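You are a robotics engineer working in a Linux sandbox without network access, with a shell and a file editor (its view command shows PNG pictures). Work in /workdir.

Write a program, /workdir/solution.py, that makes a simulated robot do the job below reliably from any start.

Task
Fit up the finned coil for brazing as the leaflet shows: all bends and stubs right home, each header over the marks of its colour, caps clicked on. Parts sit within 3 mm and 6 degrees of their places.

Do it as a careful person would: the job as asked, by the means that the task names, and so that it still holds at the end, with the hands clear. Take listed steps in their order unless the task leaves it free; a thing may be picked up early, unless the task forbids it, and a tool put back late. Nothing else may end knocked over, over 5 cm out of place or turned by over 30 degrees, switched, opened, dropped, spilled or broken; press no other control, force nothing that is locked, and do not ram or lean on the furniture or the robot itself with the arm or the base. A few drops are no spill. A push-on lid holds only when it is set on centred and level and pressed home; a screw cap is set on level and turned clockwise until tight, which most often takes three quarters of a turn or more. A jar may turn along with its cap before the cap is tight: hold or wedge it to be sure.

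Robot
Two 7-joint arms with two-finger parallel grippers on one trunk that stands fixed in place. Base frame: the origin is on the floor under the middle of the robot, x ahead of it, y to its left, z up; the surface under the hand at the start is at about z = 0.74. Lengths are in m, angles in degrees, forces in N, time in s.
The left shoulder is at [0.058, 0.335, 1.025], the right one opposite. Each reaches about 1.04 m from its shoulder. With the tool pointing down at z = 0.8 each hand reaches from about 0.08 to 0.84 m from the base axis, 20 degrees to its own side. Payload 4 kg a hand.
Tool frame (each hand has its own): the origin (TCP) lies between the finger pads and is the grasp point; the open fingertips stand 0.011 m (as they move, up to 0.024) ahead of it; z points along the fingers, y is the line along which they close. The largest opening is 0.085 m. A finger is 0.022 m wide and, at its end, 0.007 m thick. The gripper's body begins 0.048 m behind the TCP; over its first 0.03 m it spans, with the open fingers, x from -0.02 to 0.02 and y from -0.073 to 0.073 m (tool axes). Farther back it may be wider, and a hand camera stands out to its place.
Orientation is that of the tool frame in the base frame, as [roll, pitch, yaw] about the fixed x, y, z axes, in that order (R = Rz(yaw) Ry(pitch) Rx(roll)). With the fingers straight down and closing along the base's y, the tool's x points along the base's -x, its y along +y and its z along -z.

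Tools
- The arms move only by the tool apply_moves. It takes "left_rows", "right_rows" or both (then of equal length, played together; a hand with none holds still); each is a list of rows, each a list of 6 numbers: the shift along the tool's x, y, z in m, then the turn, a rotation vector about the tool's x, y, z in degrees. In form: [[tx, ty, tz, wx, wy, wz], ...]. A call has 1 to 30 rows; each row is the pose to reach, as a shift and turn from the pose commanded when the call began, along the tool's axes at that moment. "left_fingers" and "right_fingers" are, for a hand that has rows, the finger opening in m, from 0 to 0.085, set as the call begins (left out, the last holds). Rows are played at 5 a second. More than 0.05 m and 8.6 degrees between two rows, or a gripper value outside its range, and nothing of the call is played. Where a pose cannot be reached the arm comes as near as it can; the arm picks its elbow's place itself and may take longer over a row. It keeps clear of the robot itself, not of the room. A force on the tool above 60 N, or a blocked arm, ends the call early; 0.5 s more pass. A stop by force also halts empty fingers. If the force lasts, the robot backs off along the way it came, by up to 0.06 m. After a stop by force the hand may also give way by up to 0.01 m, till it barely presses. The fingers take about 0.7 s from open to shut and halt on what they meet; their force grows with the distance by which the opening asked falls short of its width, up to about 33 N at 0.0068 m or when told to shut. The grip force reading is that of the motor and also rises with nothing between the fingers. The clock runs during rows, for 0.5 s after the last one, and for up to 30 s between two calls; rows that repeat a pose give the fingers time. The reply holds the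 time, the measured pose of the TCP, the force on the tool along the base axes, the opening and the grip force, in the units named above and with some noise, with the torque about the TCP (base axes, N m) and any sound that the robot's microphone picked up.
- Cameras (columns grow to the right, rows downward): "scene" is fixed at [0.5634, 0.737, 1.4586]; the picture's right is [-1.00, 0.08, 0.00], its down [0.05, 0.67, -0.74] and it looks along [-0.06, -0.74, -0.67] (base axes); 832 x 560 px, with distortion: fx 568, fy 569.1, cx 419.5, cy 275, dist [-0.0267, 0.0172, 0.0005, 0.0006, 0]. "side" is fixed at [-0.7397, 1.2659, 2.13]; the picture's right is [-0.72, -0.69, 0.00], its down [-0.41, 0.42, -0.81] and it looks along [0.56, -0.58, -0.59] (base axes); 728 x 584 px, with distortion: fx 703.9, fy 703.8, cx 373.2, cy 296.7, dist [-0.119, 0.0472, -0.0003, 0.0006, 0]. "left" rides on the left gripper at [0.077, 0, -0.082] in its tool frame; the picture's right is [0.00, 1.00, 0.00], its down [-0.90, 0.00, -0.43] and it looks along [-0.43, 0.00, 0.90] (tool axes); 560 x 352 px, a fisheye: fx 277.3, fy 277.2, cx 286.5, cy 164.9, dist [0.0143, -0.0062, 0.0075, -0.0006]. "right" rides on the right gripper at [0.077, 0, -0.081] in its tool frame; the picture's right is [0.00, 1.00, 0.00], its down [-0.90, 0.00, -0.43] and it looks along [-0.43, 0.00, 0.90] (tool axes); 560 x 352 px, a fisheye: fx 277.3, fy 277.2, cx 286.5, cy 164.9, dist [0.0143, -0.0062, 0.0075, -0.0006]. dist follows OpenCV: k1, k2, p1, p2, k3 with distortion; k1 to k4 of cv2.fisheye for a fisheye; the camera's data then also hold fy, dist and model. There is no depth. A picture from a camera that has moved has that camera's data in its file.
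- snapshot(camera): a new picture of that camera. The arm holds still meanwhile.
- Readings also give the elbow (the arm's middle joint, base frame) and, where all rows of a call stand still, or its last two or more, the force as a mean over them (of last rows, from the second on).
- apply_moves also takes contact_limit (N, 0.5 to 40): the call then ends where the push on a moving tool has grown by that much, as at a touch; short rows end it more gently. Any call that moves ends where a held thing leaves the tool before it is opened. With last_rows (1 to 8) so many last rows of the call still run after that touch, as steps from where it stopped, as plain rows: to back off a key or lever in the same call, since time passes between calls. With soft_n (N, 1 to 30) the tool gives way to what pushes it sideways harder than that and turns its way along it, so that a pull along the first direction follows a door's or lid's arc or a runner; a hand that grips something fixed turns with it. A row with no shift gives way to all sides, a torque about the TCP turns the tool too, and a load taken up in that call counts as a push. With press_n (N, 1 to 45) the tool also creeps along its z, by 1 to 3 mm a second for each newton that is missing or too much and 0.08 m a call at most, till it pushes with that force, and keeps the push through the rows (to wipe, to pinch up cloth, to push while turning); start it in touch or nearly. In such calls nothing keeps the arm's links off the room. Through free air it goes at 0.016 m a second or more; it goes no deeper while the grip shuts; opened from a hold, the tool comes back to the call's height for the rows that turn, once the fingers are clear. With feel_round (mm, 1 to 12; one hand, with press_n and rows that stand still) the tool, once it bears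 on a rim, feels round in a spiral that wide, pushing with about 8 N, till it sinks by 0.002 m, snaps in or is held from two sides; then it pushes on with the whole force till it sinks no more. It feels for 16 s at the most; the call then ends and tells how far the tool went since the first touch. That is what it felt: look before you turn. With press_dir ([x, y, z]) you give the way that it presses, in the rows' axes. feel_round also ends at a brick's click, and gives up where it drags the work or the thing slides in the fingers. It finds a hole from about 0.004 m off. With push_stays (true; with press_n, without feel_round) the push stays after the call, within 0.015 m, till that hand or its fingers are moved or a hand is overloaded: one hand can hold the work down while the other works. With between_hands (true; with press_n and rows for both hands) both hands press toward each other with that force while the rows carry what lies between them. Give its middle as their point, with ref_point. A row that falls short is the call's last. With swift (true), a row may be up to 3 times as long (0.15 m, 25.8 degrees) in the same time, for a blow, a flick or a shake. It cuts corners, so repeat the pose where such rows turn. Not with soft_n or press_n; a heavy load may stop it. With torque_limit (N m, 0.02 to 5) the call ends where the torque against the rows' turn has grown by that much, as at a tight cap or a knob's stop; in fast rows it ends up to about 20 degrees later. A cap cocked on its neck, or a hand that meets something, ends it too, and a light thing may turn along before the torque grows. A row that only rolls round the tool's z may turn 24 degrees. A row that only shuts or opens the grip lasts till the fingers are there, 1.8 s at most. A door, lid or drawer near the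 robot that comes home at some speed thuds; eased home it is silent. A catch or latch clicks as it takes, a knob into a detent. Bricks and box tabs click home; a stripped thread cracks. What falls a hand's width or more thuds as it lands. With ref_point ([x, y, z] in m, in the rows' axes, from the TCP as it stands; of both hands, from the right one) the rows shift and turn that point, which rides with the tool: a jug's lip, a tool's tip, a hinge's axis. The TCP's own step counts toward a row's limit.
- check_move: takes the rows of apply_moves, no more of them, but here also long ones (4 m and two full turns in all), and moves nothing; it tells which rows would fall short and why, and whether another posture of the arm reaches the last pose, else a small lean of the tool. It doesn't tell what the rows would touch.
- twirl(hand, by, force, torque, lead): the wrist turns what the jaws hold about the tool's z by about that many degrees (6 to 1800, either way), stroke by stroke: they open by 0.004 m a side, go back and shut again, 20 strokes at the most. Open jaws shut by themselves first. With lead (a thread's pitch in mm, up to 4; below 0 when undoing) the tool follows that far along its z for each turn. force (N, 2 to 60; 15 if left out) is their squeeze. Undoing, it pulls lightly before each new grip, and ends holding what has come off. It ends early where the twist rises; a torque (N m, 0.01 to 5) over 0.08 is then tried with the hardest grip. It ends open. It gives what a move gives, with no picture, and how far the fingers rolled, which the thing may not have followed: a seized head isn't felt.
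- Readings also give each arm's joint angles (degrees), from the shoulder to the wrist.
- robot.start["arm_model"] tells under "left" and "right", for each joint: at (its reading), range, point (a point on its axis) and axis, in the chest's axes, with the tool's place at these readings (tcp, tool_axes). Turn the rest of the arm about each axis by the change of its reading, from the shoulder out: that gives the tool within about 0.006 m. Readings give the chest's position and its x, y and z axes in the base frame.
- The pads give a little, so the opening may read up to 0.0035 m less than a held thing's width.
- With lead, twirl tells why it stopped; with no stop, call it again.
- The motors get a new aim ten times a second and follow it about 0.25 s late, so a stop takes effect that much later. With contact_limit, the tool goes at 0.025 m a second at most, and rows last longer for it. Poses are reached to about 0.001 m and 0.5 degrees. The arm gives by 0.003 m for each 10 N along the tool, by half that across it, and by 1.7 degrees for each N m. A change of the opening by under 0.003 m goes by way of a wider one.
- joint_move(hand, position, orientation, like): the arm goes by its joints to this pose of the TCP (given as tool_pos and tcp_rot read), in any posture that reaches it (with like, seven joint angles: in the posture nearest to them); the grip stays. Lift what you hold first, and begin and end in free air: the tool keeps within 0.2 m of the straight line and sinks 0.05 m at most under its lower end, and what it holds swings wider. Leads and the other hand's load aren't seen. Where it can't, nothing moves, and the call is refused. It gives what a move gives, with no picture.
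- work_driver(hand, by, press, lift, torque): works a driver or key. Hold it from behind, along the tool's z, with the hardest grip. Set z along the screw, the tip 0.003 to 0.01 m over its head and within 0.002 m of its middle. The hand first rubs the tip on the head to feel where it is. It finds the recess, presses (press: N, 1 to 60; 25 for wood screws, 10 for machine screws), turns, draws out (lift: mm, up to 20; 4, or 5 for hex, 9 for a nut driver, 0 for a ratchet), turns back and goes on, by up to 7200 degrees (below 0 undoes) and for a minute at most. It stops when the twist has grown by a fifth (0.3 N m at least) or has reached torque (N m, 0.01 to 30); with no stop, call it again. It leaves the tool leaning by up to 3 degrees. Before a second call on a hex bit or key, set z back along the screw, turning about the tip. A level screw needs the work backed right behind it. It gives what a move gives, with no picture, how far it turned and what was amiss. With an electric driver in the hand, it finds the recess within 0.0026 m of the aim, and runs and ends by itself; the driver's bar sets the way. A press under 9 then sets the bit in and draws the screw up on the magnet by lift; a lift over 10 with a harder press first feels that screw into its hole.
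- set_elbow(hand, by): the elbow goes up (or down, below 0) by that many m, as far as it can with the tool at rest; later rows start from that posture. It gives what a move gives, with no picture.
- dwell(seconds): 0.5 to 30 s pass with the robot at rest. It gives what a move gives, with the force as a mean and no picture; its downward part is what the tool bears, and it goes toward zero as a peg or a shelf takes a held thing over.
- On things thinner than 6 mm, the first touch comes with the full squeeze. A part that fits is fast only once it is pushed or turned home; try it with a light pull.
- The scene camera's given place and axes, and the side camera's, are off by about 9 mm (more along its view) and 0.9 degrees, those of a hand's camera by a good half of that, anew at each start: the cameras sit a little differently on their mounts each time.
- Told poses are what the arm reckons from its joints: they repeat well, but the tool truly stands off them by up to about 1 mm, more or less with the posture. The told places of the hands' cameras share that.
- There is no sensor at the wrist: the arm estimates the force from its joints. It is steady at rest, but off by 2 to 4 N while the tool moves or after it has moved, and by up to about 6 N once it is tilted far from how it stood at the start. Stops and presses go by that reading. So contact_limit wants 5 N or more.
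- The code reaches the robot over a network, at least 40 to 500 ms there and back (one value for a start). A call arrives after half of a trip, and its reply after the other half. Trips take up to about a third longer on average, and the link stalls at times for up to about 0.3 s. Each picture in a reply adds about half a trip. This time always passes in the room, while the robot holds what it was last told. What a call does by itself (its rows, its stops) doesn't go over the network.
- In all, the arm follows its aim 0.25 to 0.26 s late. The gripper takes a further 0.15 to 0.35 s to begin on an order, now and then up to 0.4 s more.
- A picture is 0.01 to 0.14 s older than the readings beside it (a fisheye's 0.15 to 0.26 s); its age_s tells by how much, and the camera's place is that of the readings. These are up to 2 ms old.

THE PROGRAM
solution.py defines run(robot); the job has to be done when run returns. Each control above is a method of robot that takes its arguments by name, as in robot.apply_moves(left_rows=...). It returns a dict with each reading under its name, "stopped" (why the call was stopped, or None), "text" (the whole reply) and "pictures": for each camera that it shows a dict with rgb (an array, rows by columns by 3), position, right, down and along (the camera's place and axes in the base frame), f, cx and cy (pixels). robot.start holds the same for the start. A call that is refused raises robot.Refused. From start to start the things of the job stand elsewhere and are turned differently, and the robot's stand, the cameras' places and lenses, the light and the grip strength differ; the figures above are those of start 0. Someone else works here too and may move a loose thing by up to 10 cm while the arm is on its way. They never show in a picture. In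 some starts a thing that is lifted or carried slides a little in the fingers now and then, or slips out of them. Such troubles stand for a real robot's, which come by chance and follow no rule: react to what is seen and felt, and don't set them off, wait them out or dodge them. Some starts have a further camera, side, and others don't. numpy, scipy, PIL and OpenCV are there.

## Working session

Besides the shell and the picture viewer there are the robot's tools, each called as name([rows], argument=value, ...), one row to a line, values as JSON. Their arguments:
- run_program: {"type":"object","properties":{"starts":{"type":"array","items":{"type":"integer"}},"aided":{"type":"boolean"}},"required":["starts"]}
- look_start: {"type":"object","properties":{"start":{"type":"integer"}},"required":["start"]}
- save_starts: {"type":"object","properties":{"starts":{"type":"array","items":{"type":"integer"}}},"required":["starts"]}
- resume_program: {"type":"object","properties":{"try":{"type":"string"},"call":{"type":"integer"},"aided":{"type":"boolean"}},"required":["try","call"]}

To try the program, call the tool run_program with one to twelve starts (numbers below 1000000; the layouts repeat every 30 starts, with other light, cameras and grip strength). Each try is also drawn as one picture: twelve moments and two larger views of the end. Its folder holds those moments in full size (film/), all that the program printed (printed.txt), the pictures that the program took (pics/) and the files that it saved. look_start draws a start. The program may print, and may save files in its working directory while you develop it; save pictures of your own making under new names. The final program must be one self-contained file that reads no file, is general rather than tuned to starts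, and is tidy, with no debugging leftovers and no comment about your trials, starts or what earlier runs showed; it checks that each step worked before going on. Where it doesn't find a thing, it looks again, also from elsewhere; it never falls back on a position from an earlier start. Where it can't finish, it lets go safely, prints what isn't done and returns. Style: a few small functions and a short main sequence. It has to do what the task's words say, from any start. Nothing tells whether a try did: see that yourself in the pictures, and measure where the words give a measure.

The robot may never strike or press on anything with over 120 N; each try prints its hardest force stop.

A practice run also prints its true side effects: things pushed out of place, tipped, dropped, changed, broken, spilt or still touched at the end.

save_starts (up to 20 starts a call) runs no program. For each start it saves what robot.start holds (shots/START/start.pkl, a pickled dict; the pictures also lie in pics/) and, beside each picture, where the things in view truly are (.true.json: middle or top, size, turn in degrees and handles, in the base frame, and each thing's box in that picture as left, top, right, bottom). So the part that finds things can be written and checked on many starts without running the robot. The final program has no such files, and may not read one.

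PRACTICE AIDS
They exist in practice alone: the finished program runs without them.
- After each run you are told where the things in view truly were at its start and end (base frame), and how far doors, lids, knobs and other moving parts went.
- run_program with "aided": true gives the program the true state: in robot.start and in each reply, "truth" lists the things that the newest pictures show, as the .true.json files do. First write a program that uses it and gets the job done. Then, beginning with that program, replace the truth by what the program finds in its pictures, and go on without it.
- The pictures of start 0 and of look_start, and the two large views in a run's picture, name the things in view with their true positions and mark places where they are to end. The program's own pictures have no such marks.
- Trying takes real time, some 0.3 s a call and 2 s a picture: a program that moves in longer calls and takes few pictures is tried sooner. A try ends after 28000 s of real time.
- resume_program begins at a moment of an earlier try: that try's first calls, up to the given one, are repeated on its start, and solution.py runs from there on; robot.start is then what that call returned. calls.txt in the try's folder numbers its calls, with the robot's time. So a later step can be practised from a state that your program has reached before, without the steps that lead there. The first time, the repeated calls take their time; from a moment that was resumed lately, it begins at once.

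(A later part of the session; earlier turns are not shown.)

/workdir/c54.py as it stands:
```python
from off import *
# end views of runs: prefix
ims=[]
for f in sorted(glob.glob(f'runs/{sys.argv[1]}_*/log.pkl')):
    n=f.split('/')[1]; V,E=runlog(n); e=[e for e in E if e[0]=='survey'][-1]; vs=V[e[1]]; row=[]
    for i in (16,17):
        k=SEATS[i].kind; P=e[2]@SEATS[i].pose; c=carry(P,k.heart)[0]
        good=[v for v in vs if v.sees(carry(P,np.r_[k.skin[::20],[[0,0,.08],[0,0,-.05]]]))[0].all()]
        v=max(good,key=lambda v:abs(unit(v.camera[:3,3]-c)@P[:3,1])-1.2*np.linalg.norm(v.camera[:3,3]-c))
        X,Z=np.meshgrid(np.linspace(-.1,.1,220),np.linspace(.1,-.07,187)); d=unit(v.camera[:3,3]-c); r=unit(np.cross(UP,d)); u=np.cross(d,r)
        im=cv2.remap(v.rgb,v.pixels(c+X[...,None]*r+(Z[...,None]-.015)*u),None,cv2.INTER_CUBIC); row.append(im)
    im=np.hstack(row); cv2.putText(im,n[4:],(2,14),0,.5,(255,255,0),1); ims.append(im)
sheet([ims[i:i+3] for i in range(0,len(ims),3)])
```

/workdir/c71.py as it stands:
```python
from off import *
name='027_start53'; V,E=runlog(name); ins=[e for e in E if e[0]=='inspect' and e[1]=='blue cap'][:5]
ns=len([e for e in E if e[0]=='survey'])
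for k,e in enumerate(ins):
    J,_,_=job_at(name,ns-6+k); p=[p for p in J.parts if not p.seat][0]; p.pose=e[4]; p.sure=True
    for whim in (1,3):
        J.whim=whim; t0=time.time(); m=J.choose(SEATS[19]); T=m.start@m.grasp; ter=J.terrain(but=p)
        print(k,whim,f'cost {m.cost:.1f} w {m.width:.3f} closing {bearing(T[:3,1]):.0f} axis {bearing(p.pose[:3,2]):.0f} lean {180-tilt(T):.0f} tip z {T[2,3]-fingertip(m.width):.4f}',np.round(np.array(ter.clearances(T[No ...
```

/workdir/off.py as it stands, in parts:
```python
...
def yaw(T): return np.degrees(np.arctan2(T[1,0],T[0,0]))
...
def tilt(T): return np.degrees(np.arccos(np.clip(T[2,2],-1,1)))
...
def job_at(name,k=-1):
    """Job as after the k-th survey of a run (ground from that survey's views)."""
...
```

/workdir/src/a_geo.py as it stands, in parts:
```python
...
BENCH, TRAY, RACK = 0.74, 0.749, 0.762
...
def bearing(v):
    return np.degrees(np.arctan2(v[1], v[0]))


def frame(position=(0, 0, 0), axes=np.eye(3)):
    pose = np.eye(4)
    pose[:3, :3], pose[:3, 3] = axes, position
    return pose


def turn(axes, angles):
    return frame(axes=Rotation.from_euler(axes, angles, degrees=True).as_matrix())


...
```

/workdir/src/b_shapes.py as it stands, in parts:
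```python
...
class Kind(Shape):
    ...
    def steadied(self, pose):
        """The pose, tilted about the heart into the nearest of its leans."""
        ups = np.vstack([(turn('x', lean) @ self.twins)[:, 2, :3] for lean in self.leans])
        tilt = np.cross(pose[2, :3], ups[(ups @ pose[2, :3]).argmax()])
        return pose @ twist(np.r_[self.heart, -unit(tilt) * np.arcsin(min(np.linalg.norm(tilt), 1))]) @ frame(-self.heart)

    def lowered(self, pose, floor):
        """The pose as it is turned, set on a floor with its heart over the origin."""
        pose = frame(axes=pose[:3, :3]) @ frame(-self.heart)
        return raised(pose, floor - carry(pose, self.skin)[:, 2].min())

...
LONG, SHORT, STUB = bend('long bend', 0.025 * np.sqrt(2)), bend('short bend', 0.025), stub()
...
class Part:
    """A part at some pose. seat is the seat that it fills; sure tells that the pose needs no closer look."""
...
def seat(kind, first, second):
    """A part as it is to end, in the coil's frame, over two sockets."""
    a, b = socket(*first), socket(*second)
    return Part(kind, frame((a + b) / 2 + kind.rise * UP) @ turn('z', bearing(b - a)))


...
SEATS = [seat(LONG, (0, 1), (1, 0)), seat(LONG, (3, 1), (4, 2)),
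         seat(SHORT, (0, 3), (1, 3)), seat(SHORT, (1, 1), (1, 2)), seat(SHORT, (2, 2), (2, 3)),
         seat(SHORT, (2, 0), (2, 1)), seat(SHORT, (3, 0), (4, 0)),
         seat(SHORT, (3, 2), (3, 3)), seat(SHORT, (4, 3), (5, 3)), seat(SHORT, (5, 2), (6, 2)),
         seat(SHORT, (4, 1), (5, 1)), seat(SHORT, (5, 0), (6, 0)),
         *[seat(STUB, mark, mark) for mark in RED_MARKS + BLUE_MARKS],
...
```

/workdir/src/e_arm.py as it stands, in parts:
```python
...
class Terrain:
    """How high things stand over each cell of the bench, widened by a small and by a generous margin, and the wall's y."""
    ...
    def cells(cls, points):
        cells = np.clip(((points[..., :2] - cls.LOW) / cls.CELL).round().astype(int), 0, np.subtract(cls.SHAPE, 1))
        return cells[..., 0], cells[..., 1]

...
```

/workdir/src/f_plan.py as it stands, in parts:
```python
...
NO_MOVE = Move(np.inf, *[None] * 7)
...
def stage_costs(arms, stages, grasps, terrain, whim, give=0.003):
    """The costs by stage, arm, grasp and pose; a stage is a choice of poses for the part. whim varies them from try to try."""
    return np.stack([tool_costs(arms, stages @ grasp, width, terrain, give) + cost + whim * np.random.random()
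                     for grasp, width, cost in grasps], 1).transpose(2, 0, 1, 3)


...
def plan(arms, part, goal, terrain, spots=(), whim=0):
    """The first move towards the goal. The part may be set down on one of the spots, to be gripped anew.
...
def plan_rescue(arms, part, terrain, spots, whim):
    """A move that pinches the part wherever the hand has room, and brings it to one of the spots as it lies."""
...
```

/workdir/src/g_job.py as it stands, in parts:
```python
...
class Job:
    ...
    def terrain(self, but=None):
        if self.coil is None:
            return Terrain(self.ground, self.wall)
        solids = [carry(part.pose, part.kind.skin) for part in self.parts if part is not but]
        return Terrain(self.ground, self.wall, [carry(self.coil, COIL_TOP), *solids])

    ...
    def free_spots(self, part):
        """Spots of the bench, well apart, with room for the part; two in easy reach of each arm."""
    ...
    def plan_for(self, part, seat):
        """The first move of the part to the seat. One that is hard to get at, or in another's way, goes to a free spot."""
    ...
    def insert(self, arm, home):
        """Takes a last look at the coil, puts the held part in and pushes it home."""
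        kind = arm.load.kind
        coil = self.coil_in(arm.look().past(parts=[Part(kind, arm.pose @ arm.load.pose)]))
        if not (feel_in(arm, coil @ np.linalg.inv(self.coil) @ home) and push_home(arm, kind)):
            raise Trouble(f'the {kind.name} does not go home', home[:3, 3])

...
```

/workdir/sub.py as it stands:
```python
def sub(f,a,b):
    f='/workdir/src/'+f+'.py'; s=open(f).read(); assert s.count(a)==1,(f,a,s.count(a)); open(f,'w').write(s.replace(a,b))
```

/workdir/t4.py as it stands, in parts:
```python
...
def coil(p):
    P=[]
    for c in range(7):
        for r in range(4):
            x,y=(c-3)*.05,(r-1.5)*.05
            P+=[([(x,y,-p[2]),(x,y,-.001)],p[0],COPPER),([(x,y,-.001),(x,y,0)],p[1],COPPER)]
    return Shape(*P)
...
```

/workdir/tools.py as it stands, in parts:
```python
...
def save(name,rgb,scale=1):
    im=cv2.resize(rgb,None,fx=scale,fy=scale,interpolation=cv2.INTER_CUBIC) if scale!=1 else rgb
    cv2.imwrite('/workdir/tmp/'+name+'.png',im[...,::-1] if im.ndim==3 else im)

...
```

run_program(starts=[80,81,72,62,67,69])

```text
start 80: the program ran to its end; ended at 1311 s after 991 calls; force stops 0; side effects: none; picture: runs/028_start80/film.png
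truly, at the start (base frame, m): finned coil middle [0.42, 0.037, 0.792], turned -92.0 degrees; short bend middle [0.269, 0.428, 0.776], turned -94.0 degrees; short bend middle [0.263, 0.328, 0.776], turned -94.0 degrees; short bend middle [0.331, 0.424, 0.776], turned -94.0 degrees; short bend middle [0.325, 0.325, 0.776], turned -94.0 degrees; short bend middle [0.393, 0.421, 0.776], turned -94.0 degrees; short bend middle [0.386, 0.321, 0.776], turned -94.0 degrees; short bend middle [0.454, 0.417, 0.776], turned -94.0 degrees; short bend middle [0.448, 0.317, 0.776], turned -94.0 degrees; short bend middle [0.516, 0.413, 0.776], turned -94.0 degrees; short bend middle [0.51, 0.313, 0.776], turned -94.0 degrees; long bend middle [0.274, -0.24, 0.776], turned -90.0 degrees; long bend middle [0.332, -0.24, 0.776], turned -90.0 degrees; stub tube middle [0.244, 0.041, 0.771], turned -96.0 degrees; stub tube middle [0.564, -0.132, 0.771], turned 87.0 degrees; stub tube middle [0.585, -0.179, 0.771], turned -155.0 degrees
truly, at the end (base frame, m): finned coil middle [0.42, 0.036, 0.792], turned -92.0 degrees; short bend middle [0.392, -0.038, 0.857], turned -92.0 degrees; short bend middle [0.34, -0.085, 0.857], turned -92.0 degrees; short bend middle [0.492, -0.042, 0.857], turned 88.0 degrees; short bend middle [0.372, 0.089, 0.857], turned 177.0 degrees; short bend middle [0.47, 0.034, 0.857], turned -2.0 degrees; short bend middle [0.44, -0.089, 0.857], turned -92.0 degrees; short bend middle [0.344, 0.014, 0.857], turned -92.0 degrees; short bend middle [0.472, 0.084, 0.857], turned 178.0 degrees; short bend middle [0.424, 0.136, 0.857], turned -2.0 degrees; short bend middle [0.5, 0.158, 0.857], turned 88.0 degrees; long bend middle [0.375, 0.163, 0.857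], turned 43.0 degrees; long bend middle [0.419, 0.012, 0.857], turned -47.0 degrees; stub tube middle [0.352, 0.189, 0.861], turned -97.0 degrees; stub tube middle [0.452, 0.185, 0.861], turned 44.0 degrees; stub tube middle [0.389, -0.112, 0.861], turned -49.0 degrees
All parts are home.
views 123 real 896 cpu 56 mem 386 elbow -0.47

start 81: the program ran to its end; ended at 1761 s after 1220 calls; force stops 0; side effects: none; picture: runs/028_start81/film.png
truly, at the start (base frame, m): finned coil middle [0.627, 0.036, 0.792], turned -91.0 degrees; short bend middle [0.467, 0.422, 0.776], turned -89.0 degrees; short bend middle [0.469, 0.322, 0.776], turned -89.0 degrees; short bend middle [0.529, 0.423, 0.776], turned -89.0 degrees; short bend middle [0.531, 0.323, 0.776], turned -89.0 degrees; short bend middle [0.591, 0.424, 0.776], turned -89.0 degrees; short bend middle [0.593, 0.324, 0.776], turned -89.0 degrees; short bend middle [0.653, 0.426, 0.776], turned -89.0 degrees; short bend middle [0.655, 0.326, 0.776], turned -89.0 degrees; short bend middle [0.773, 0.414, 0.748], turned 91.0 degrees; short bend middle [0.717, 0.327, 0.776], turned -89.0 degrees; long bend middle [0.474, -0.24, 0.776], turned -90.0 degrees; long bend middle [0.532, -0.24, 0.776], turned -90.0 degrees; stub tube middle [0.444, -0.379, 0.78], turned -157.0 degrees; stub tube middle [0.412, -0.19, 0.771], turned 149.0 degrees; stub tube middle [0.486, -0.133, 0.771], turned 2.0 degrees
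truly, at the end (base frame, m): finned coil middle [0.627, 0.036, 0.792], turned -91.0 degrees; short bend middle [0.677, 0.035, 0.857], turned 179.0 degrees; short bend middle [0.551, 0.013, 0.857], turned 89.0 degrees; short bend middle [0.629, 0.136, 0.857], turned -1.0 degrees; short bend middle [0.578, 0.087, 0.857], turned -1.0 degrees; short bend middle [0.678, 0.085, 0.857], turned -1.0 degrees; short bend middle [0.705, 0.159, 0.857], turned -91.0 degrees; short bend middle [0.7, -0.041, 0.857], turned -91.0 degrees; short bend middle [0.649, -0.089, 0.857], turned -91.0 degrees; short bend middle [0.549, -0.087, 0.857], turned -91.0 degrees; short bend middle [0.6, -0.039, 0.857], turned -91.0 degrees; long bend middle [0.58, 0.162, 0.857], turned 44.0 degrees; long bend middle [0.627, 0.011, 0.857], turned 134.0 degrees; stub tube middle [0.599, -0.113, 0.861], turned -80.0 degrees; stub tube middle [0.656, 0.185, 0.861], turned -148.0 degrees; stub tube middle [0.556, 0.187, 0.861], turned -36.0 degrees
All parts are home.
views 145 real 1179 cpu 84 mem 391 elbow -0.42

start 72: the program ran to its end; ended at 1819 s after 1295 calls; force stops 0; side effects: none; picture: runs/028_start72/film.png
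truly, at the start (base frame, m): finned coil middle [0.45, 0.047, 0.792], turned -97.0 degrees; short bend middle [0.272, 0.394, 0.767], turned 95.0 degrees; short bend middle [0.324, 0.32, 0.776], turned -90.0 degrees; short bend middle [0.386, 0.42, 0.776], turned -90.0 degrees; short bend middle [0.386, 0.32, 0.776], turned -90.0 degrees; short bend middle [0.448, 0.42, 0.776], turned -90.0 degrees; short bend middle [0.448, 0.32, 0.776], turned -90.0 degrees; short bend middle [0.51, 0.42, 0.776], turned -90.0 degrees; short bend middle [0.51, 0.32, 0.776], turned -90.0 degrees; short bend middle [0.572, 0.42, 0.776], turned -90.0 degrees; short bend middle [0.572, 0.32, 0.776], turned -90.0 degrees; long bend middle [0.324, -0.24, 0.776], turned -90.0 degrees; long bend middle [0.382, -0.24, 0.776], turned -90.0 degrees; stub tube middle [0.467, -0.306, 0.78], turned 115.0 degrees; stub tube middle [0.295, -0.014, 0.771], turned -9.0 degrees; stub tube middle [0.523, -0.416, 0.748], turned 180.0 degrees
truly, at the end (base frame, m): finned coil middle [0.45, 0.047, 0.792], turned -97.0 degrees; short bend middle [0.361, -0.069, 0.857], turned 84.0 degrees; short bend middle [0.516, -0.036, 0.857], turned 83.0 degrees; short bend middle [0.461, -0.08, 0.857], turned 83.0 degrees; short bend middle [0.406, 0.102, 0.857], turned 174.0 degrees; short bend middle [0.372, 0.031, 0.857], turned -97.0 degrees; short bend middle [0.461, 0.146, 0.857], turned 173.0 degrees; short bend middle [0.417, -0.025, 0.857], turned -96.0 degrees; short bend middle [0.5, 0.041, 0.857], turned -7.0 degrees; short bend middle [0.505, 0.091, 0.857], turned -7.0 degrees; short bend middle [0.539, 0.163, 0.857], turned 83.0 degrees; long bend middle [0.447, 0.022, 0.857], turned -52.0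 degrees; long bend middle [0.415, 0.177, 0.857], turned -142.0 degrees; stub tube middle [0.492, 0.193, 0.861], turned 114.0 degrees; stub tube middle [0.393, 0.205, 0.861], turned -61.0 degrees; stub tube middle [0.408, -0.099, 0.861], turned -92.0 degrees
All parts are home.
views 156 real 1220 cpu 86 mem 408 elbow -0.42

start 62: the program ran to its end; ended at 1459 s after 1051 calls; force stops 0; side effects: none; picture: runs/028_start62/film.png
truly, at the start (base frame, m): finned coil middle [0.51, -0.008, 0.792], turned -90.0 degrees; short bend middle [0.377, 0.388, 0.776], turned -96.0 degrees; short bend middle [0.366, 0.289, 0.776], turned -96.0 degrees; short bend middle [0.439, 0.381, 0.776], turned -96.0 degrees; short bend middle [0.428, 0.282, 0.776], turned -96.0 degrees; short bend middle [0.501, 0.375, 0.776], turned -96.0 degrees; short bend middle [0.49, 0.275, 0.776], turned -96.0 degrees; short bend middle [0.562, 0.368, 0.776], turned -96.0 degrees; short bend middle [0.551, 0.268, 0.776], turned -96.0 degrees; short bend middle [0.624, 0.361, 0.776], turned -96.0 degrees; short bend middle [0.613, 0.261, 0.776], turned -96.0 degrees; long bend middle [0.374, -0.29, 0.776], turned -90.0 degrees; long bend middle [0.432, -0.29, 0.776], turned -90.0 degrees; stub tube middle [0.688, -0.368, 0.771], turned -38.0 degrees; stub tube middle [0.658, -0.016, 0.771], turned 62.0 degrees; stub tube middle [0.323, -0.469, 0.771], turned 2.0 degrees
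truly, at the end (base frame, m): finned coil middle [0.51, -0.008, 0.792], turned -90.0 degrees; short bend middle [0.485, -0.083, 0.857], turned 90.0 degrees; short bend middle [0.434, -0.132, 0.857], turned 90.0 degrees; short bend middle [0.534, -0.133, 0.857], turned 90.0 degrees; short bend middle [0.461, 0.042, 0.857], turned 180.0 degrees; short bend middle [0.435, -0.033, 0.857], turned -91.0 degrees; short bend middle [0.585, -0.084, 0.857], turned -90.0 degrees; short bend middle [0.56, -0.008, 0.857], turned 180.0 degrees; short bend middle [0.511, 0.092, 0.857], turned 0.0 degrees; short bend middle [0.586, 0.116, 0.857], turned 90.0 degrees; short bend middle [0.561, 0.042, 0.857], turned 0.0 degrees; long bend middle [0.461, 0.117, 0.857], turned 45.0 degrees; long bend middle [0.51, -0.033, 0.857], turned -45.0 degrees; stub tube middle [0.436, 0.142, 0.861], turned 73.0 degrees; stub tube middle [0.484, -0.158, 0.861], turned 167.0 degrees; stub tube middle [0.537, 0.142, 0.861], turned -29.0 degrees
All parts are home.
views 128 real 973 cpu 61 mem 400 elbow -0.50

start 67: the program ran to its end; ended at 3934 s after 2517 calls; force stops 0; side effects: none; picture: runs/028_start67/film.png
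truly, at the start (base frame, m): finned coil middle [0.539, 0.028, 0.792], turned -90.0 degrees; short bend middle [0.424, 0.42, 0.776], turned -90.0 degrees; short bend middle [0.424, 0.32, 0.776], turned -90.0 degrees; short bend middle [0.486, 0.42, 0.776], turned -90.0 degrees; short bend middle [0.486, 0.32, 0.776], turned -90.0 degrees; short bend middle [0.548, 0.42, 0.776], turned -90.0 degrees; short bend middle [0.548, 0.32, 0.776], turned -90.0 degrees; short bend middle [0.61, 0.42, 0.776], turned -90.0 degrees; short bend middle [0.61, 0.32, 0.776], turned -90.0 degrees; short bend middle [0.672, 0.42, 0.776], turned -90.0 degrees; short bend middle [0.672, 0.32, 0.776], turned -90.0 degrees; long bend middle [0.424, -0.24, 0.776], turned -90.0 degrees; long bend middle [0.482, -0.24, 0.776], turned -90.0 degrees; stub tube middle [0.375, -0.258, 0.771], turned -44.0 degrees; stub tube middle [0.592, -0.443, 0.771], turned -23.0 degrees; stub tube middle [0.737, -0.377, 0.748], turned -80.0 degrees
truly, at the end (base frame, m): finned coil middle [0.539, 0.028, 0.792], turned -90.0 degrees; short bend middle [0.614, -0.047, 0.857], turned 90.0 degrees; short bend middle [0.589, 0.028, 0.857], turned -180.0 degrees; short bend middle [0.514, -0.047, 0.857], turned -90.0 degrees; short bend middle [0.564, -0.097, 0.857], turned -90.0 degrees; short bend middle [0.614, 0.153, 0.857], turned 90.0 degrees; short bend middle [0.464, -0.097, 0.857], turned -90.0 degrees; short bend middle [0.464, 0.003, 0.857], turned -90.0 degrees; short bend middle [0.539, 0.128, 0.857], turned 0.0 degrees; short bend middle [0.489, 0.078, 0.857], turned 0.0 degrees; short bend middle [0.589, 0.078, 0.857], turned 0.0 degrees; long bend middle [0.539, 0.003, 0.857], turned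 -45.0 degrees; long bend middle [0.489, 0.153, 0.857], turned -135.0 degrees; stub tube middle [0.464, 0.178, 0.861], turned 149.0 degrees; stub tube middle [0.564, 0.178, 0.861], turned 140.0 degrees; stub tube middle [0.614, -0.122, 0.861], turned -64.0 degrees
Looking again: the left arm was held up, or lost its load
Looking again: the short bend does not come to rest as it should
Looking again: the right arm was held up, or lost its load
Looking again: the right arm was held up, or lost its load
All parts are home.
views 341 real 2654 cpu 245 mem 481 elbow -0.47

start 69: the program ran to its end; ended at 1647 s after 1000 calls; force stops 0; side effects: none; picture: runs/028_start69/film.png
truly, at the start (base frame, m): finned coil middle [0.422, 0.09, 0.792], turned -91.0 degrees; short bend middle [0.252, 0.46, 0.776], turned -84.0 degrees; short bend middle [0.263, 0.36, 0.776], turned -84.0 degrees; short bend middle [0.313, 0.467, 0.776], turned -84.0 degrees; short bend middle [0.324, 0.367, 0.776], turned -84.0 degrees; short bend middle [0.375, 0.473, 0.776], turned -84.0 degrees; short bend middle [0.386, 0.374, 0.776], turned -84.0 degrees; short bend middle [0.437, 0.48, 0.776], turned -84.0 degrees; short bend middle [0.448, 0.381, 0.776], turned -84.0 degrees; short bend middle [0.498, 0.487, 0.776], turned -84.0 degrees; short bend middle [0.509, 0.388, 0.776], turned -84.0 degrees; long bend middle [0.274, -0.19, 0.776], turned -90.0 degrees; long bend middle [0.332, -0.19, 0.776], turned -90.0 degrees; stub tube middle [0.269, -0.052, 0.771], turned -19.0 degrees; stub tube middle [0.228, -0.041, 0.771], turned 160.0 degrees; stub tube middle [0.268, 0.021, 0.771], turned -27.0 degrees
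truly, at the end (base frame, m): finned coil middle [0.422, 0.09, 0.792], turned -91.0 degrees; short bend middle [0.396, 0.016, 0.857], turned -91.0 degrees; short bend middle [0.345, -0.034, 0.857], turned -91.0 degrees; short bend middle [0.496, 0.013, 0.857], turned 89.0 degrees; short bend middle [0.373, 0.141, 0.857], turned 179.0 degrees; short bend middle [0.445, -0.036, 0.857], turned 89.0 degrees; short bend middle [0.424, 0.19, 0.857], turned 179.0 degrees; short bend middle [0.347, 0.066, 0.857], turned 89.0 degrees; short bend middle [0.5, 0.213, 0.857], turned -91.0 degrees; short bend middle [0.472, 0.089, 0.857], turned 179.0 degrees; short bend middle [0.473, 0.139, 0.857], turned -1.0 degrees; long bend middle [0.422, 0.065, 0.857], turned -46.0 degrees; long bend middle [0.375, 0.216, 0.857], turned 44.0 degrees; stub tube middle [0.495, -0.062, 0.861], turned 12.0 degrees; stub tube middle [0.45, 0.239, 0.861], turned -59.0 degrees; stub tube middle [0.35, 0.241, 0.861], turned 99.0 degrees
All parts are home.
views 123 real 1069 cpu 65 mem 390 elbow -0.39
```

```bash
cd /workdir && export OMP_NUM_THREADS=1 OPENBLAS_NUM_THREADS=1 && python3 c54.py '028' && grep -v "home_share\|find_work\|leave coil\|insert coil\|push_home\|release/grip" runs/028_start67/dev.txt | sed -n '/TROUBLE/,$p' | cut -c1-200 | head -110
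```

```text
TROUBLE the left arm was held up, or lost its load [0.5788 0.248  0.9636] after v 35
SURVEY v36-64 filled 4 loose 16 real 400 [('short bend', [0.546, 0.274, 0.758], 101), ('stub', [0.704, -0.382, 0.748], 90), ('red cap', [0.39, -0.428, 0.741], 0), ('blue cap', [0.481, -0.334, 0.77], 1
seat 4 short bend left cost 10.0 direct True from [0.6713 0.32   0.7494] lean 0 tool lean 0/0 w 0.016 home z 0.8827 real 401
   take_hold short bend v65 share 0.80 d [-0.3  1.3 -0.  -0.1 -0.2  0. ] gap 1.4
      686.4 take_hold/grip [0.6705 0.3212 0.8027] F [-2.8, -0.3, 3.3] w 0.0156  
   lower insert 0.3 off [ 0.6 -0.5]
   left short bend v67 share 0.81 d [-0.2 -0.  -0.5 -0.  -0.2 -0.1] gap 0.6
seat 5 short bend left cost 8.5 direct True from [0.6715 0.4202 0.7492] lean 0 tool lean 0/0 w 0.016 home z 0.8827 real 435
   take_hold short bend v68 share 0.78 d [-0.9  1.2 -0.  -0.1  0.  -0.1] gap 1.5
      725.5 take_hold/grip [0.6696 0.4218 0.8018] F [-1.6, 0.8, 2.1] w 0.0156  
   lower insert -0.2 off [-0.1 -0.7]
   left short bend v70 share 0.88 d [-0.2  0.1 -0.3  0.2 -0.1  0.1] gap 0.5
seat 6 short bend left cost 8.9 direct True from [0.6093 0.4203 0.7493] lean 0 tool lean 0/0 w 0.016 home z 0.8827 real 464
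   take_hold short bend v71 share 0.74 d [-0.4  0.8 -0.1 -0.1  0.  -0.1] gap 0.9
      772.0 take_hold/grip [0.6086 0.4213 0.8015] F [-1.7, 1.2, 3.3] w 0.0152  
   lower insert 0.0 off [ 0.1 -0.3]
   left short bend v73 share 0.79 d [-0.3  0.2 -0.5 -0.2  0.3  0. ] gap 0.6
seat 7 short bend left cost 8.7 direct True from [0.4233 0.3204 0.75  ] lean 0 tool lean 0/0 w 0.016 home z 0.8827 real 491
   take_hold short bend v74 share 0.86 d [ 0.5 -0.5 -0.1  0.1  0.1  0.1] gap 0.8
      815.8 take_hold/grip [0.4241 0.3193 0.803 ] F [-0.8, -0.6, 1.5] w 0.0152  
   lower insert 0.8 off [ 0.5 -0. ]
   left short bend v76 share 0.91 d [-0.2  0.  -0.3  0.3 -0.2  0.1] gap 0.5
seat 8 short bend left cost 8.9 direct True from [0.4233 0.4199 0.7502] lean 0 tool lean 15/15 w 0.016 home z 0.8825 real 519
   take_hold short bend v77 share 0.93 d [ 0.5 -1.1 -0.  -0.1  0.1 -0.6] gap 1.3
      853.5 take_hold/grip [0.4233 0.4173 0.8029] F [-2.7, 0.8, 1.2] w 0.0152  
   lower insert 1.1 off [0.8 0.3]
   left short bend v79 share 0.84 d [ 0.2  0.6 -2.  -0.5  0.  -0.2] gap 2.3
seat 9 short bend left cost 8.6 direct True from [0.4855 0.3201 0.7505] lean 0 tool lean 15/15 w 0.016 home z 0.8825 real 548
   take_hold short bend v80 share 0.84 d [-0.5  1.8 -0.1  0.1 -0.1  0.8] gap 2.0
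      897.5 take_hold/grip [0.4847 0.3231 0.8029] F [-0.6, -1.5, 2.0] w 0.0152  
   lower insert 1.4 off [-0.   0.5]
   left short bend v82 share 0.70 d [-0.   0.4 -2.2 -0.2  0.2  0.1] gap 2.4
seat 10 short bend left cost 8.2 direct True from [0.4855 0.4199 0.75  ] lean 0 tool lean 0/0 w 0.016 home z 0.8827 real 574
   take_hold short bend v83 share 0.85 d [-0.9  0.9 -0.  -0.1 -0.   0.1] gap 1.3
      935.5 take_hold/grip [0.4845 0.4204 0.8031] F [-2.0, -0.2, 1.8] w 0.0152  
   lower insert 0.7 off [ 0.7 -0.2]
   left short bend v85 share 0.78 d [-0.2  0.2 -0.5 -0.2  0.1 -0. ] gap 0.7
   inspect short bend v86-90 lean 101 101 gap 1.1
seat 11 short bend left cost 22.8 direct False from [0.5463 0.2742 0.7589] lean 101 tool lean 0/0 w 0.021 home z 0.7735 real 630
   take_hold short bend v91 share 0.77 d [ 0.2 -0.9 -0.1 -0.   0.   0.3] gap 1.1
      1013.8 take_hold/grip [0.5145 0.2512 0.7741] F [-2.1, -0.3, 3.3] w 0.0191  
   lower set_down 14.0 off [ 0.3 -0.1]
   inspect short bend v92-96 lean 101 90 gap 40.4
seat 11 short bend left cost 11.8 direct False from [0.7658 0.2247 0.7485] lean 90 tool lean 0/0 w 0.022 home z 0.7669 real 682
   take_hold short bend v97 share 0.87 d [ 0.2  0.5 -0.   0.1 -0.  -0.3] gap 0.9
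      1106.2 take_hold/grip [0.7322 0.1981 0.7652] F [1.0, 0.1, 3.1] w 0.0196  
   lower set_down -0.9 off [ 0.6 -0.1]
   inspect short bend v98-102 lean 90 90 gap 5.1
seat 11 short bend left cost 11.0 direct False from [0.6863 0.2184 0.7486] lean 90 tool lean 0/0 w 0.021 home z 0.7669 real 736
   take_hold short bend v103 share 0.91 d [-0.3 -0.7  0.1 -0.1  0.1  0.5] gap 0.9
      1190.7 take_hold/grip [0.7092 0.1821 0.7667] F [-0.7, -0.7, -0.3] w 0.0196  
   lower set_down -0.2 off [ 0.9 -0.3]
   inspect short bend v104-108 lean 90 90 gap 4.2
seat 11 short bend left cost 11.0 direct False from [0.6724 0.2357 0.7486] lean 90 tool lean 0/0 w 0.021 home z 0.7669 real 789
   take_hold short bend v109 share 0.84 d [ 0.3 -0.1  0.  -0.1  0.   0. ] gap 0.3
      1271.3 take_hold/grip [0.6923 0.1984 0.7656] F [-1.0, 1.2, 2.0] w 0.0184  
   lower set_down -0.5 off [ 0.8 -0.3]
   inspect short bend v110-114 lean 90 90 gap 5.9
seat 11 short bend left cost 11.2 direct False from [0.6686 0.2332 0.7487] lean 90 tool lean 0/0 w 0.021 home z 0.7669 real 841
   take_hold short bend v115 share 0.87 d [ 0.  -0.2  0.  -0.  -0.  -0.2] gap 0.3
      1353.4 take_hold/grip [0.6927 0.1977 0.7667] F [-1.6, 2.4, 1.2] w 0.0189  
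   lower set_down -0.4 off [0.  0.2]
   inspect short bend v116-120 lean 90 90 gap 5.8
seat 11 short bend left cost 11.6 direct False from [0.6646 0.2294 0.7484] lean 90 tool lean 0/0 w 0.022 home z 0.7669 real 893
   take_hold short bend v121 share 0.90 d [-0.4 -0.2  0.1 -0.1 -0.  -0.1] gap 0.5
      1435.3 take_hold/grip [0.6853 0.1939 0.7657] F [-1.6, 0.5, 0.2] w 0.0191  
   lower set_down -0.5 off [0.4 0.2]
   inspect short bend v122-126 lean 90 90 gap 1.1
seat 11 short bend left cost 11.1 direct False from [0.6671 0.2291 0.7484] lean 90 tool lean 0/0 w 0.020 home z 0.7669 real 945
   take_hold short bend v127 share 0.88 d [-0.1 -0.1  0.  -0.1 -0.1 -0.2] gap 0.3
      1513.6 take_hold/grip [0.6882 0.1928 0.7668] F [-0.5, -0.3, 1.3] w 0.0196  
   lower set_down -0.6 off [ 0.1 -0.1]
   inspect short bend v128-132 lean 90 90 gap 4.9
seat 11 short bend left cost 11.6 direct False from [0.6724 0.2164 0.7488] lean 90 tool lean 0/0 w 0.022 home z 0.7669 real 998
   take_hold short bend v133 share 0.86 d [-0.3 -0.1 -0.1  0.  -0.  -0.1] gap 0.4
      1596.2 take_hold/grip [0.7025 0.186  0.7668] F [-2.2, -0.6, 2.4] w 0.0191  
   lower set_down -0.4 off [ 0.4 -0. ]
TROUBLE the short bend does not come to rest as it should None after v 133
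SURVEY v134-157 filled 11 loose 9 real 1149 [('stub', [0.704, -0.382, 0.748], 90), ('red cap', [0.39, -0.428, 0.741], 0), ('blue cap', [0.48, -0.334, 0.769], 104), ('short bend', [0.666, 0.228, 0.748]
   inspect short bend v158-162 lean 90 90 gap 1.1
seat 11 short bend left cost 12.7 direct False from [0.6657 0.2275 0.7488] lean 90 tool lean 0/0 w 0.020 home z 0.7669 real 1187
   take_hold short bend v163 share 0.86 d [ 0.1 -0.  -0.1 -0.  -0.  -0. ] gap 0.2
      1892.3 take_hold/grip [0.689  0.1927 0.7661] F [0.9, -1.6, 1.2] w 0.0196  
   lower set_down -0.7 off [-0.3  0.3]
   inspect short bend v164-168 lean 90 90 gap 2.4
seat 11 short bend left cost 14.8 direct False from [0.6627 0.2261 0.7489] lean 90 tool lean 0/0 w 0.021 home z 0.7669 real 1233
   take_hold short bend v169 share 0.86 d [ 0.  -0.1  0.  -0.1  0.   0. ] gap 0.1
      1973.1 take_hold/grip [0.6943 0.1955 0.7659] F [-0.1, 1.3, 2.9] w 0.0189  
   lower set_down -0.5 off [0.4 0. ]
   inspect short bend v170-174 lean 90 90 gap 2.6
seat 11 short bend left cost 12.0 direct False from [0.7046 0.2249 0.749 ] lean 90 tool lean 0/0 w 0.021 home z 0.7669 real 1285
   take_hold short bend v175 share 0.88 d [ 0.1 -0.5 -0.   0.1  0.   0.1] gap 0.6
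      2053.8 take_hold/grip [0.7109 0.1814 0.7668] F [-3.0, 0.9, 0.8] w 0.0196  
   lower set_down -0.6 off [ 0.7 -0.3]
   inspect short bend v176-180 lean 90 90 gap 2.5
seat 11 short bend left cost 77.1 direct False from [0.7065 0.246  0.7487] lean 90 tool lean 0/0 w 0.016 home z 0.7670 real 1330
   take_hold short bend v181 share 0.80 d [ 1.  -0.6 -0.   0.1  0.  -0.1] gap 1.1
      2131.1 take_hold/grip [0.7325 0.2347 0.7663] F [-0.5, 0.1, 1.6] w 0.0163  
   lower set_down -1.2 off [-0.1 -0.3]
   inspect short bend v182-186 lean 90 90 gap 3.9
seat 11 short bend left cost 11.9 direct False from [0.7334 0.1733 0.7483] lean 90 tool lean 0/0 w 0.021 home z 0.7669 real 1381
   take_hold short bend v187 share 0.80 d [ 1.  -0.4 -0.1 -0.1 -0.2  0.2] gap 1.1
      2215.0 take_hold/grip [0.7077 0.2068 0.7658] F [-3.2, -1.1, 2.4] w 0.0189  
   lower set_down -1.2 off [ 0.9 -0.3]
   inspect short bend v188-192 lean 90 90 gap 3.5
seat 11 short bend left cost 71.1 direct False from [0.75   0.1743 0.7488] lean 90 tool lean 0/0 w 0.016 home z 0.7670 real 1434
   take_hold short bend v193 share 0.79 d [-0.  -0.  -0.2 -0.1 -0.2 -0. ] gap 0.4
      2304.5 take_hold/grip [0.7572 0.2015 0.7666] F [-0.2, -0.4, -0.2] w 0.0163  
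   lower set_down -1.1 off [-0.1  0.5]
   inspect short bend v194-198 lean 90 90 gap 1.1
```

View /workdir/tmp/a.png

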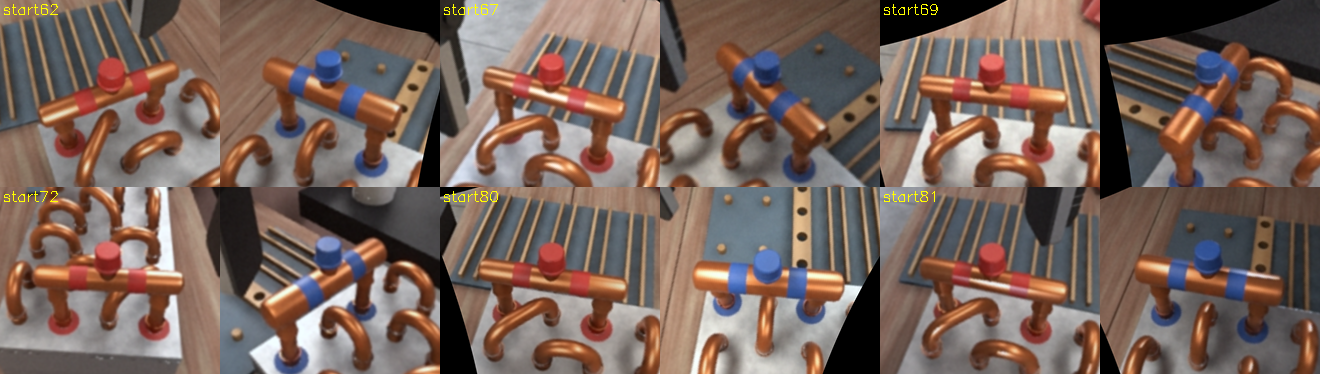

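```bash
cd /workdir && export OMP_NUM_THREADS=1 OPENBLAS_NUM_THREADS=1 && grep "^seat 11\|TROUBLE\|^seat 1[2-9]" runs/028_start67/dev.txt | cut -c1-150 | tail -n +12; cat > c73.py <<'EOF'
from off import *
name='028_start67'; J,V,E=job_at(name,2); ins=[e for e in E if e[0]=='inspect' and e[1]=='short bend']
p=[p for p in J.parts if not p.seat and p.kind is SHORT][0]; goal=J.coil@SEATS[11].pose; p.sure=True
print('goal',goal[:3,3],yaw(goal))
for e in ins[1:8]:
    p.pose=e[4]; ter=J.terrain(but=p); spots=J.free_spots(p)
    a=plan(J.arms,p,goal,ter); b=plan(J.arms,p,goal,ter,spots); r=plan_rescue(J.arms,p,ter,spots,0); o=plan(J.arms,Part(SHORT,r.goal),goal,ter,spots)
    print(p.pose[:3,3],f'top dir {bearing(p.pose[:3,2]):.0f} direct {a.cost:.0f} by {b.cost:.0f} rescue {r.cost:.0f} onward {o.cost:.0f} goal dir {bearing(r.goal[:3,2]):.0f}',np.round(spots,2).tolist())
g=cv2.cvtColor(np.clip((J.terrain().heights-.72)*1500,0,255).astype(np.uint8),cv2.COLOR_GRAY2RGB)
for s in spots: cv2.circle(g,tuple(int(c) for c in Terrain.cells(np.array(s))[::-1]),3,(255,0,0),-1)
save('a',cv2.resize(np.ascontiguousarray(g[60:520,130:800][::-1,::-1]),None,fx=1.5,fy=1.5,interpolation=cv2.INTER_NEAREST))
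EOF
python3 c73.py
```

```text
seat 11 short bend left cost 14.8 direct False from [0.6627 0.2261 0.7489] lean 90 tool lean 0/0 w 0.021 home z 0.7669 real 1233
seat 11 short bend left cost 12.0 direct False from [0.7046 0.2249 0.749 ] lean 90 tool lean 0/0 w 0.021 home z 0.7669 real 1285
seat 11 short bend left cost 77.1 direct False from [0.7065 0.246  0.7487] lean 90 tool lean 0/0 w 0.016 home z 0.7670 real 1330
seat 11 short bend left cost 11.9 direct False from [0.7334 0.1733 0.7483] lean 90 tool lean 0/0 w 0.021 home z 0.7669 real 1381
seat 11 short bend left cost 71.1 direct False from [0.75   0.1743 0.7488] lean 90 tool lean 0/0 w 0.016 home z 0.7670 real 1434
seat 11 short bend left cost 44.7 direct False from [0.7149 0.1362 0.7484] lean 90 tool lean 42/48 w 0.016 home z 0.7702 real 1482
seat 11 short bend left cost 8.9 direct True from [0.7144 0.2027 0.7411] lean 0 tool lean 0/0 w 0.016 home z 0.8827 real 1534
seat 12 stub right cost 9.0 direct True from [ 0.3727 -0.2583  0.7385] lean 0 tool lean 0/0 w 0.016 home z 0.8877 real 1562
seat 13 stub right cost 10.5 direct True from [ 0.5905 -0.4434  0.7384] lean 0 tool lean 15/15 w 0.016 home z 0.8875 real 1599
seat 14 stub right cost 9.1 direct True from [ 0.362  -0.3626  0.7391] lean 0 tool lean 15/15 w 0.016 home z 0.8875 real 1632
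seat 15 stub right cost 34.6 direct False from [ 0.7655 -0.371   0.7475] lean 90 tool lean 0/0 w 0.016 home z 0.7655 real 1682
TROUBLE the right arm was held up, or lost its load [ 0.4539 -0.4688  0.8207] after v 222
seat 15 stub right cost 23.7 direct True from [ 0.3974 -0.4582  0.7477] lean 90 tool lean 45/45 w 0.016 home z 0.8982 real 1875
TROUBLE the right arm was held up, or lost its load [ 0.4641 -0.4651  0.8525] after v 257
seat 15 stub right cost 20.3 direct True from [ 0.4429 -0.4646  0.7478] lean 90 tool lean 45/45 w 0.016 home z 0.8782 real 2146
seat 16 red header right cost 15.5 direct True from [ 0.6026 -0.2795  0.7495] lean 0 tool lean 15/15 w 0.022 home z 0.9201 real 2198
seat 17 blue header right cost 8.9 direct True from [ 0.6663 -0.2519  0.749 ] lean 0 tool lean 15/15 w 0.028 home z 0.9227 real 2246
seat 18 red cap right cost 16.6 direct True from [ 0.391  -0.4272  0.7396] lean 0 tool lean 15/15 w 0.022 home z 0.9539 real 2334
seat 19 blue cap right cost 16.5 direct True from [ 0.4806 -0.3413  0.7607] lean 0 tool lean 0/0 w 0.022 home z 0.9606 real 2430
goal [ 0.462 -0.097  0.83 ] -90.0779251015917
[0.766 0.225 0.748] top dir -144 direct inf by inf rescue 11 onward inf goal dir -99 [[0.47, -0.46], [0.71, 0.19], [0.66, -0.45], [0.74, -0.08]]
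[0.686 0.218 0.749] top dir -59 direct inf by inf rescue 11 onward 33 goal dir -104 [[0.47, -0.46], [0.71, 0.19], [0.66, -0.45], [0.74, -0.08]]
[0.672 0.236 0.749] top dir -54 direct inf by inf rescue 11 onward inf goal dir -99 [[0.47, -0.46], [0.71, 0.19], [0.66, -0.45], [0.74, -0.08]]
[0.669 0.233 0.749] top dir -48 direct inf by inf rescue 11 onward inf goal dir -93 [[0.47, -0.46], [0.71, 0.19], [0.66, -0.45], [0.74, -0.08]]
[0.665 0.229 0.748] top dir -42 direct inf by inf rescue 14 onward inf goal dir -87 [[0.47, -0.46], [0.71, 0.19], [0.66, -0.45], [0.74, -0.08]]
[0.667 0.229 0.748] top dir -42 direct inf by inf rescue 11 onward inf goal dir -42 [[0.47, -0.46], [0.71, 0.19], [0.66, -0.45], [0.74, -0.08]]
[0.672 0.216 0.749] top dir -37 direct inf by inf rescue 11 onward inf goal dir -37 [[0.47, -0.46], [0.71, 0.19], [0.66, -0.45], [0.74, -0.08]]
```

View /workdir/tmp/a.png

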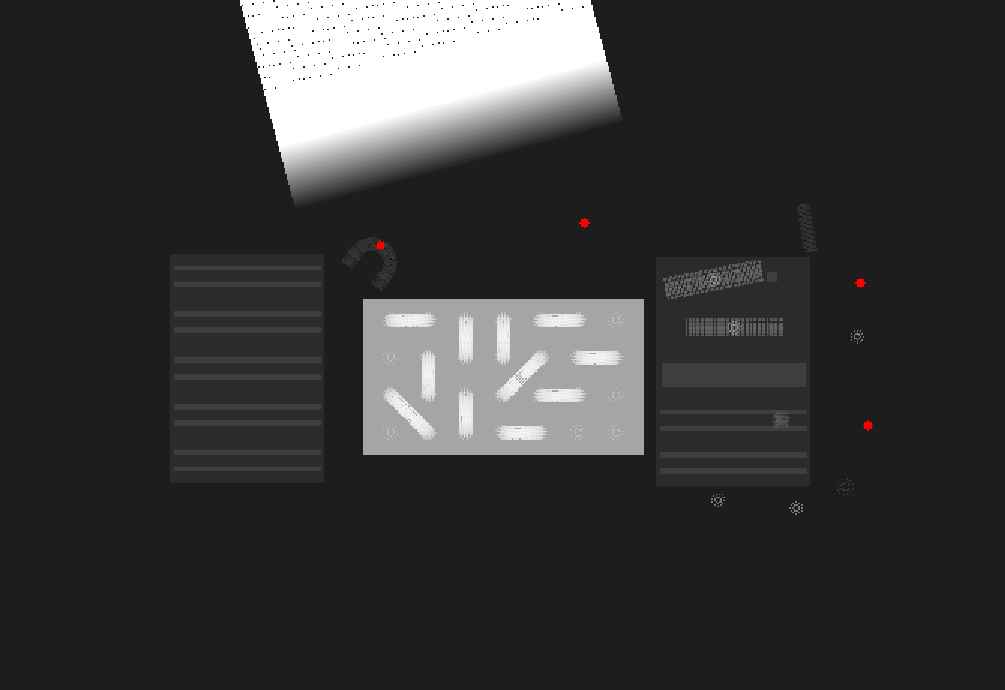

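```bash
cd /workdir && export OMP_NUM_THREADS=1 OPENBLAS_NUM_THREADS=1 && cat > tmp/ed.py <<'EOF'
import sys; sys.path.insert(0,'/workdir')
from sub import sub
sub('b_shapes',"""    def rests(self, spots):
        \"\"\"Poses in which it could rest on these spots of the bench.\"\"\"
        return [frame((*spot, 0)) @ self.lowered(turn('xz', (lean, yaw)), BENCH)
                for spot in spots for lean in self.leans for yaw in range(0, 360, 45)]
""","""    def laid(self, pose, spots):
        \"\"\"Poses on these spots of the bench, with the same side up as in the pose.\"\"\"
        return [frame((*spot, 0)) @ self.lowered(turn('z', yaw) @ pose, BENCH) for spot in spots for yaw in range(0, 360, 45)]

    def rests(self, spots):
        \"\"\"Poses in which it could rest on these spots of the bench.\"\"\"
        return [pose for lean in self.leans for pose in self.laid(turn('x', lean), spots)]
""")
sub('f_plan',"""def first_move(arms, part, stages, grasps, costs):
    \"\"\"The first move of the cheapest way from the first stage to the second, maybe by others.\"\"\"
    legs = costs.min(3)[:, None] + costs.min(3) + 8
""","""def leg_costs(costs):
    \"\"\"What it costs to take the part from each stage to each other one, by arm and grasp.\"\"\"
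    return costs.min(3)[:, None] + costs.min(3) + 8


def fitting_stages(arms, kind, poses, terrain, whim):
    \"\"\"Stages for these poses, of which the second is the seat, and their costs.

    A grip that closes along the line of a part's two feet lets it swivel, so that is a poor one to fit it with.
    \"\"\"
    stages = np.array(poses)[:, None] @ kind.twins
    costs = stage_costs(arms, stages, kind.grasps, terrain, whim)
    costs[1] += [[15 * abs(grasp[0, 1])] for grasp, _, _ in kind.grasps]
    return stages, costs


def first_move(arms, part, grasps, stages, costs):
    \"\"\"The first move of the cheapest way from the first stage to the second, maybe by others.\"\"\"
    legs = leg_costs(costs)
""")
sub('f_plan',"""    \"\"\"The first move towards the goal. The part may be set down on one of the spots, to be gripped anew.

    A grip that closes along the line of its two feet lets it swivel, so that is a poor one to fit it with.
    \"\"\"
    kind = part.kind
    stages = np.array([part.pose, goal, *kind.rests(spots)])[:, None] @ kind.twins
    costs = stage_costs(arms, stages, kind.grasps, terrain, whim)
    costs[1] += [[15 * abs(grasp[0, 1])] for grasp, _, _ in kind.grasps]
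    return first_move(arms, part, stages, kind.grasps, costs)
""","""    \"\"\"The first move towards the goal. The part may be set down on one of the spots, to be gripped anew.\"\"\"
    poses = [part.pose, goal, *part.kind.rests(spots)]
    return first_move(arms, part, part.kind.grasps, *fitting_stages(arms, part.kind, poses, terrain, whim))
""")
sub('f_plan',"""def plan_rescue(arms, part, terrain, spots, whim):
    \"\"\"A move that pinches the part wherever the hand has room, and brings it to one of the spots as it lies.\"\"\"
""","""def plan_rescue(arms, part, goal, terrain, spots, whim):
    \"\"\"A move that pinches the part wherever the hand has room, and brings it to one of the spots as it lies.

    With a goal, the way on from there counts too.
    \"\"\"
""")
sub('f_plan',"""    goals = [frame((*spot, 0)) @ kind.lowered(turn('z', yaw) @ part.pose, BENCH) for spot in spots for yaw in range(0, 360, 45)]
    stages = np.array([[part.pose] * len(goals), goals])
    return first_move(arms, part, stages, grasps, stage_costs(arms, stages, grasps, terrain, whim, 0.012))._replace(direct=False)
""","""    ends = kind.laid(part.pose, spots)
    stages = np.array([[part.pose] * len(ends), ends])
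    costs = stage_costs(arms, stages, grasps, terrain, whim, 0.012)
    if goal is not None:
        poses = [part.pose, goal, *kind.rests(spots), *kind.laid(kind.steadied(part.pose), spots)]
        legs = leg_costs(fitting_stages(arms, kind, poses, terrain, whim)[1])
        costs[1] += dijkstra(legs.min((2, 3)), indices=1)[-len(ends):].clip(max=120)
    return first_move(arms, part, grasps, stages, costs)._replace(direct=False)
""")
sub('g_job',"""        goal, terrain, spots, move = self.coil @ seat.pose, self.terrain(but=part), self.free_spots(part), NO_MOVE
        if part.kind is seat.kind and not part.seat:
            for stops, limit in (((), 24), (spots, 45)):
                move = plan(self.arms, part, goal, terrain, stops, self.whim)
                if move.cost < limit:
                    return move
        rescue = plan_rescue(self.arms, part, terrain, spots, self.whim)
        if move.cost > 120:
            return rescue
        onward = plan(self.arms, Part(part.kind, rescue.goal), goal, terrain, spots, self.whim) if rescue.arm else NO_MOVE
        return rescue if rescue.cost + onward.cost < move.cost else move
""","""        goal, terrain, spots = self.coil @ seat.pose, self.terrain(but=part), self.free_spots(part)
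        if part.seat or part.kind is not seat.kind:
            return plan_rescue(self.arms, part, None, terrain, spots, self.whim)
        for stops, limit in (((), 24), (spots, 50)):
            move = plan(self.arms, part, goal, terrain, stops, self.whim)
            if move.cost < limit:
                return move
        return min(move, plan_rescue(self.arms, part, goal, terrain, spots, self.whim), key=lambda move: move.cost)
""")
EOF
python3 tmp/ed.py && python3 c71.py && cat > c73.py <<'EOF'
from off import *
name='028_start67'; J,V,E=job_at(name,2); ins=[e for e in E if e[0]=='inspect' and e[1]=='short bend']
p=[p for p in J.parts if not p.seat and p.kind is SHORT][0]; p.sure=True
for e in ins[0:8]:
    p.pose=e[4]; o=''; t0=time.time()
    for n in range(8):
        m=J.plan_for(p,SEATS[11]); o+=f' | {m.arm.name[0]} {m.cost:.0f} {np.round(m.goal[:2,3],2)} lean {tilt(m.goal):.0f}'
        if m.direct: break
        P=SHORT.steadied(m.goal); p.pose=frame((*Part(SHORT,P).spot,0))@SHORT.lowered(P,BENCH)
    print(o,f'{time.time()-t0:.0f}s')
EOF
python3 c73.py
```

```text
0 1 cost 12.9 w 0.022 closing -39 axis 33 lean 0 tip z 0.7623 [1.6 1.6 1.6] [0. 0.] 0.5s
0 3 cost 12.5 w 0.022 closing -39 axis 33 lean 0 tip z 0.7623 [1.6 1.6 1.6] [0. 0.] 0.5s
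1 1 cost 41.5 w 0.027 closing -92 axis 46 lean 30 tip z 0.7560 [ 1.9 -6.8  1.9] [8.822 0.246] 9.7s
1 3 cost 42.4 w 0.027 closing -91 axis 46 lean 30 tip z 0.7560 [ 1.9 -6.8  6.2] [8.773 0.405] 8.6s
2 1 cost 40.7 w 0.027 closing -90 axis 47 lean 30 tip z 0.7565 [ 2.3 -6.4  2.3] [8.782 0.587] 8.2s
2 3 cost 40.8 w 0.027 closing -87 axis 47 lean 30 tip z 0.7565 [ 2.3 -6.4  2.3] [8.677 0.88 ] 8.9s
3 1 cost 43.5 w 0.025 closing -88 axis 48 lean 15 tip z 0.7582 [ 1.4 -4.3  8.7] [-3.37  1.34] 9.3s
3 3 cost 55.6 w 0.027 closing -84 axis 48 lean 30 tip z 0.7526 [ -1.6 -10.3   0.7] [-0.458  0.505] 9.4s
4 1 cost 43.2 w 0.025 closing -94 axis 41 lean 15 tip z 0.7578 [ 1.  -4.7  1. ] [-3.278  1.637] 8.8s
4 3 cost 44.9 w 0.027 closing -86 axis 41 lean 30 tip z 0.7557 [ 3.8 -7.2  3.8] [1.438 0.427] 8.6s
 | l 52 [ 0.76 -0.04] lean 101 | r 29 [ 0.67 -0.45] lean 0 | r 8 [ 0.46 -0.1 ] lean 0 6s
 | l 47 [ 0.75 -0.03] lean 90 | r 29 [ 0.67 -0.45] lean 0 | r 8 [ 0.46 -0.1 ] lean 0 5s
 | l 44 [0.72 0.24] lean 90 | r 33 [ 0.67 -0.45] lean 0 | r 8 [ 0.46 -0.1 ] lean 0 6s
 | l 51 [0.74 0.16] lean 90 | l 36 [ 0.75 -0.08] lean 0 | r 9 [ 0.46 -0.1 ] lean 0 6s
 | l 62 [ 0.71 -0.11] lean 90 | r 46 [ 0.43 -0.46] lean 90 | r 30 [ 0.74 -0.08] lean 0 | r 8 [ 0.46 -0.1 ] lean 0 7s
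 | l 57 [0.72 0.15] lean 90 | l 42 [ 0.75 -0.08] lean 0 | r 9 [ 0.46 -0.1 ] lean 0 6s
 | l 63 [ 0.71 -0.12] lean 90 | r 46 [ 0.43 -0.46] lean 90 | r 30 [ 0.74 -0.08] lean 0 | r 8 [ 0.46 -0.1 ] lean 0 6s
 | l 58 [0.72 0.15] lean 90 | l 42 [ 0.75 -0.08] lean 0 | r 9 [ 0.46 -0.1 ] lean 0 6s
```

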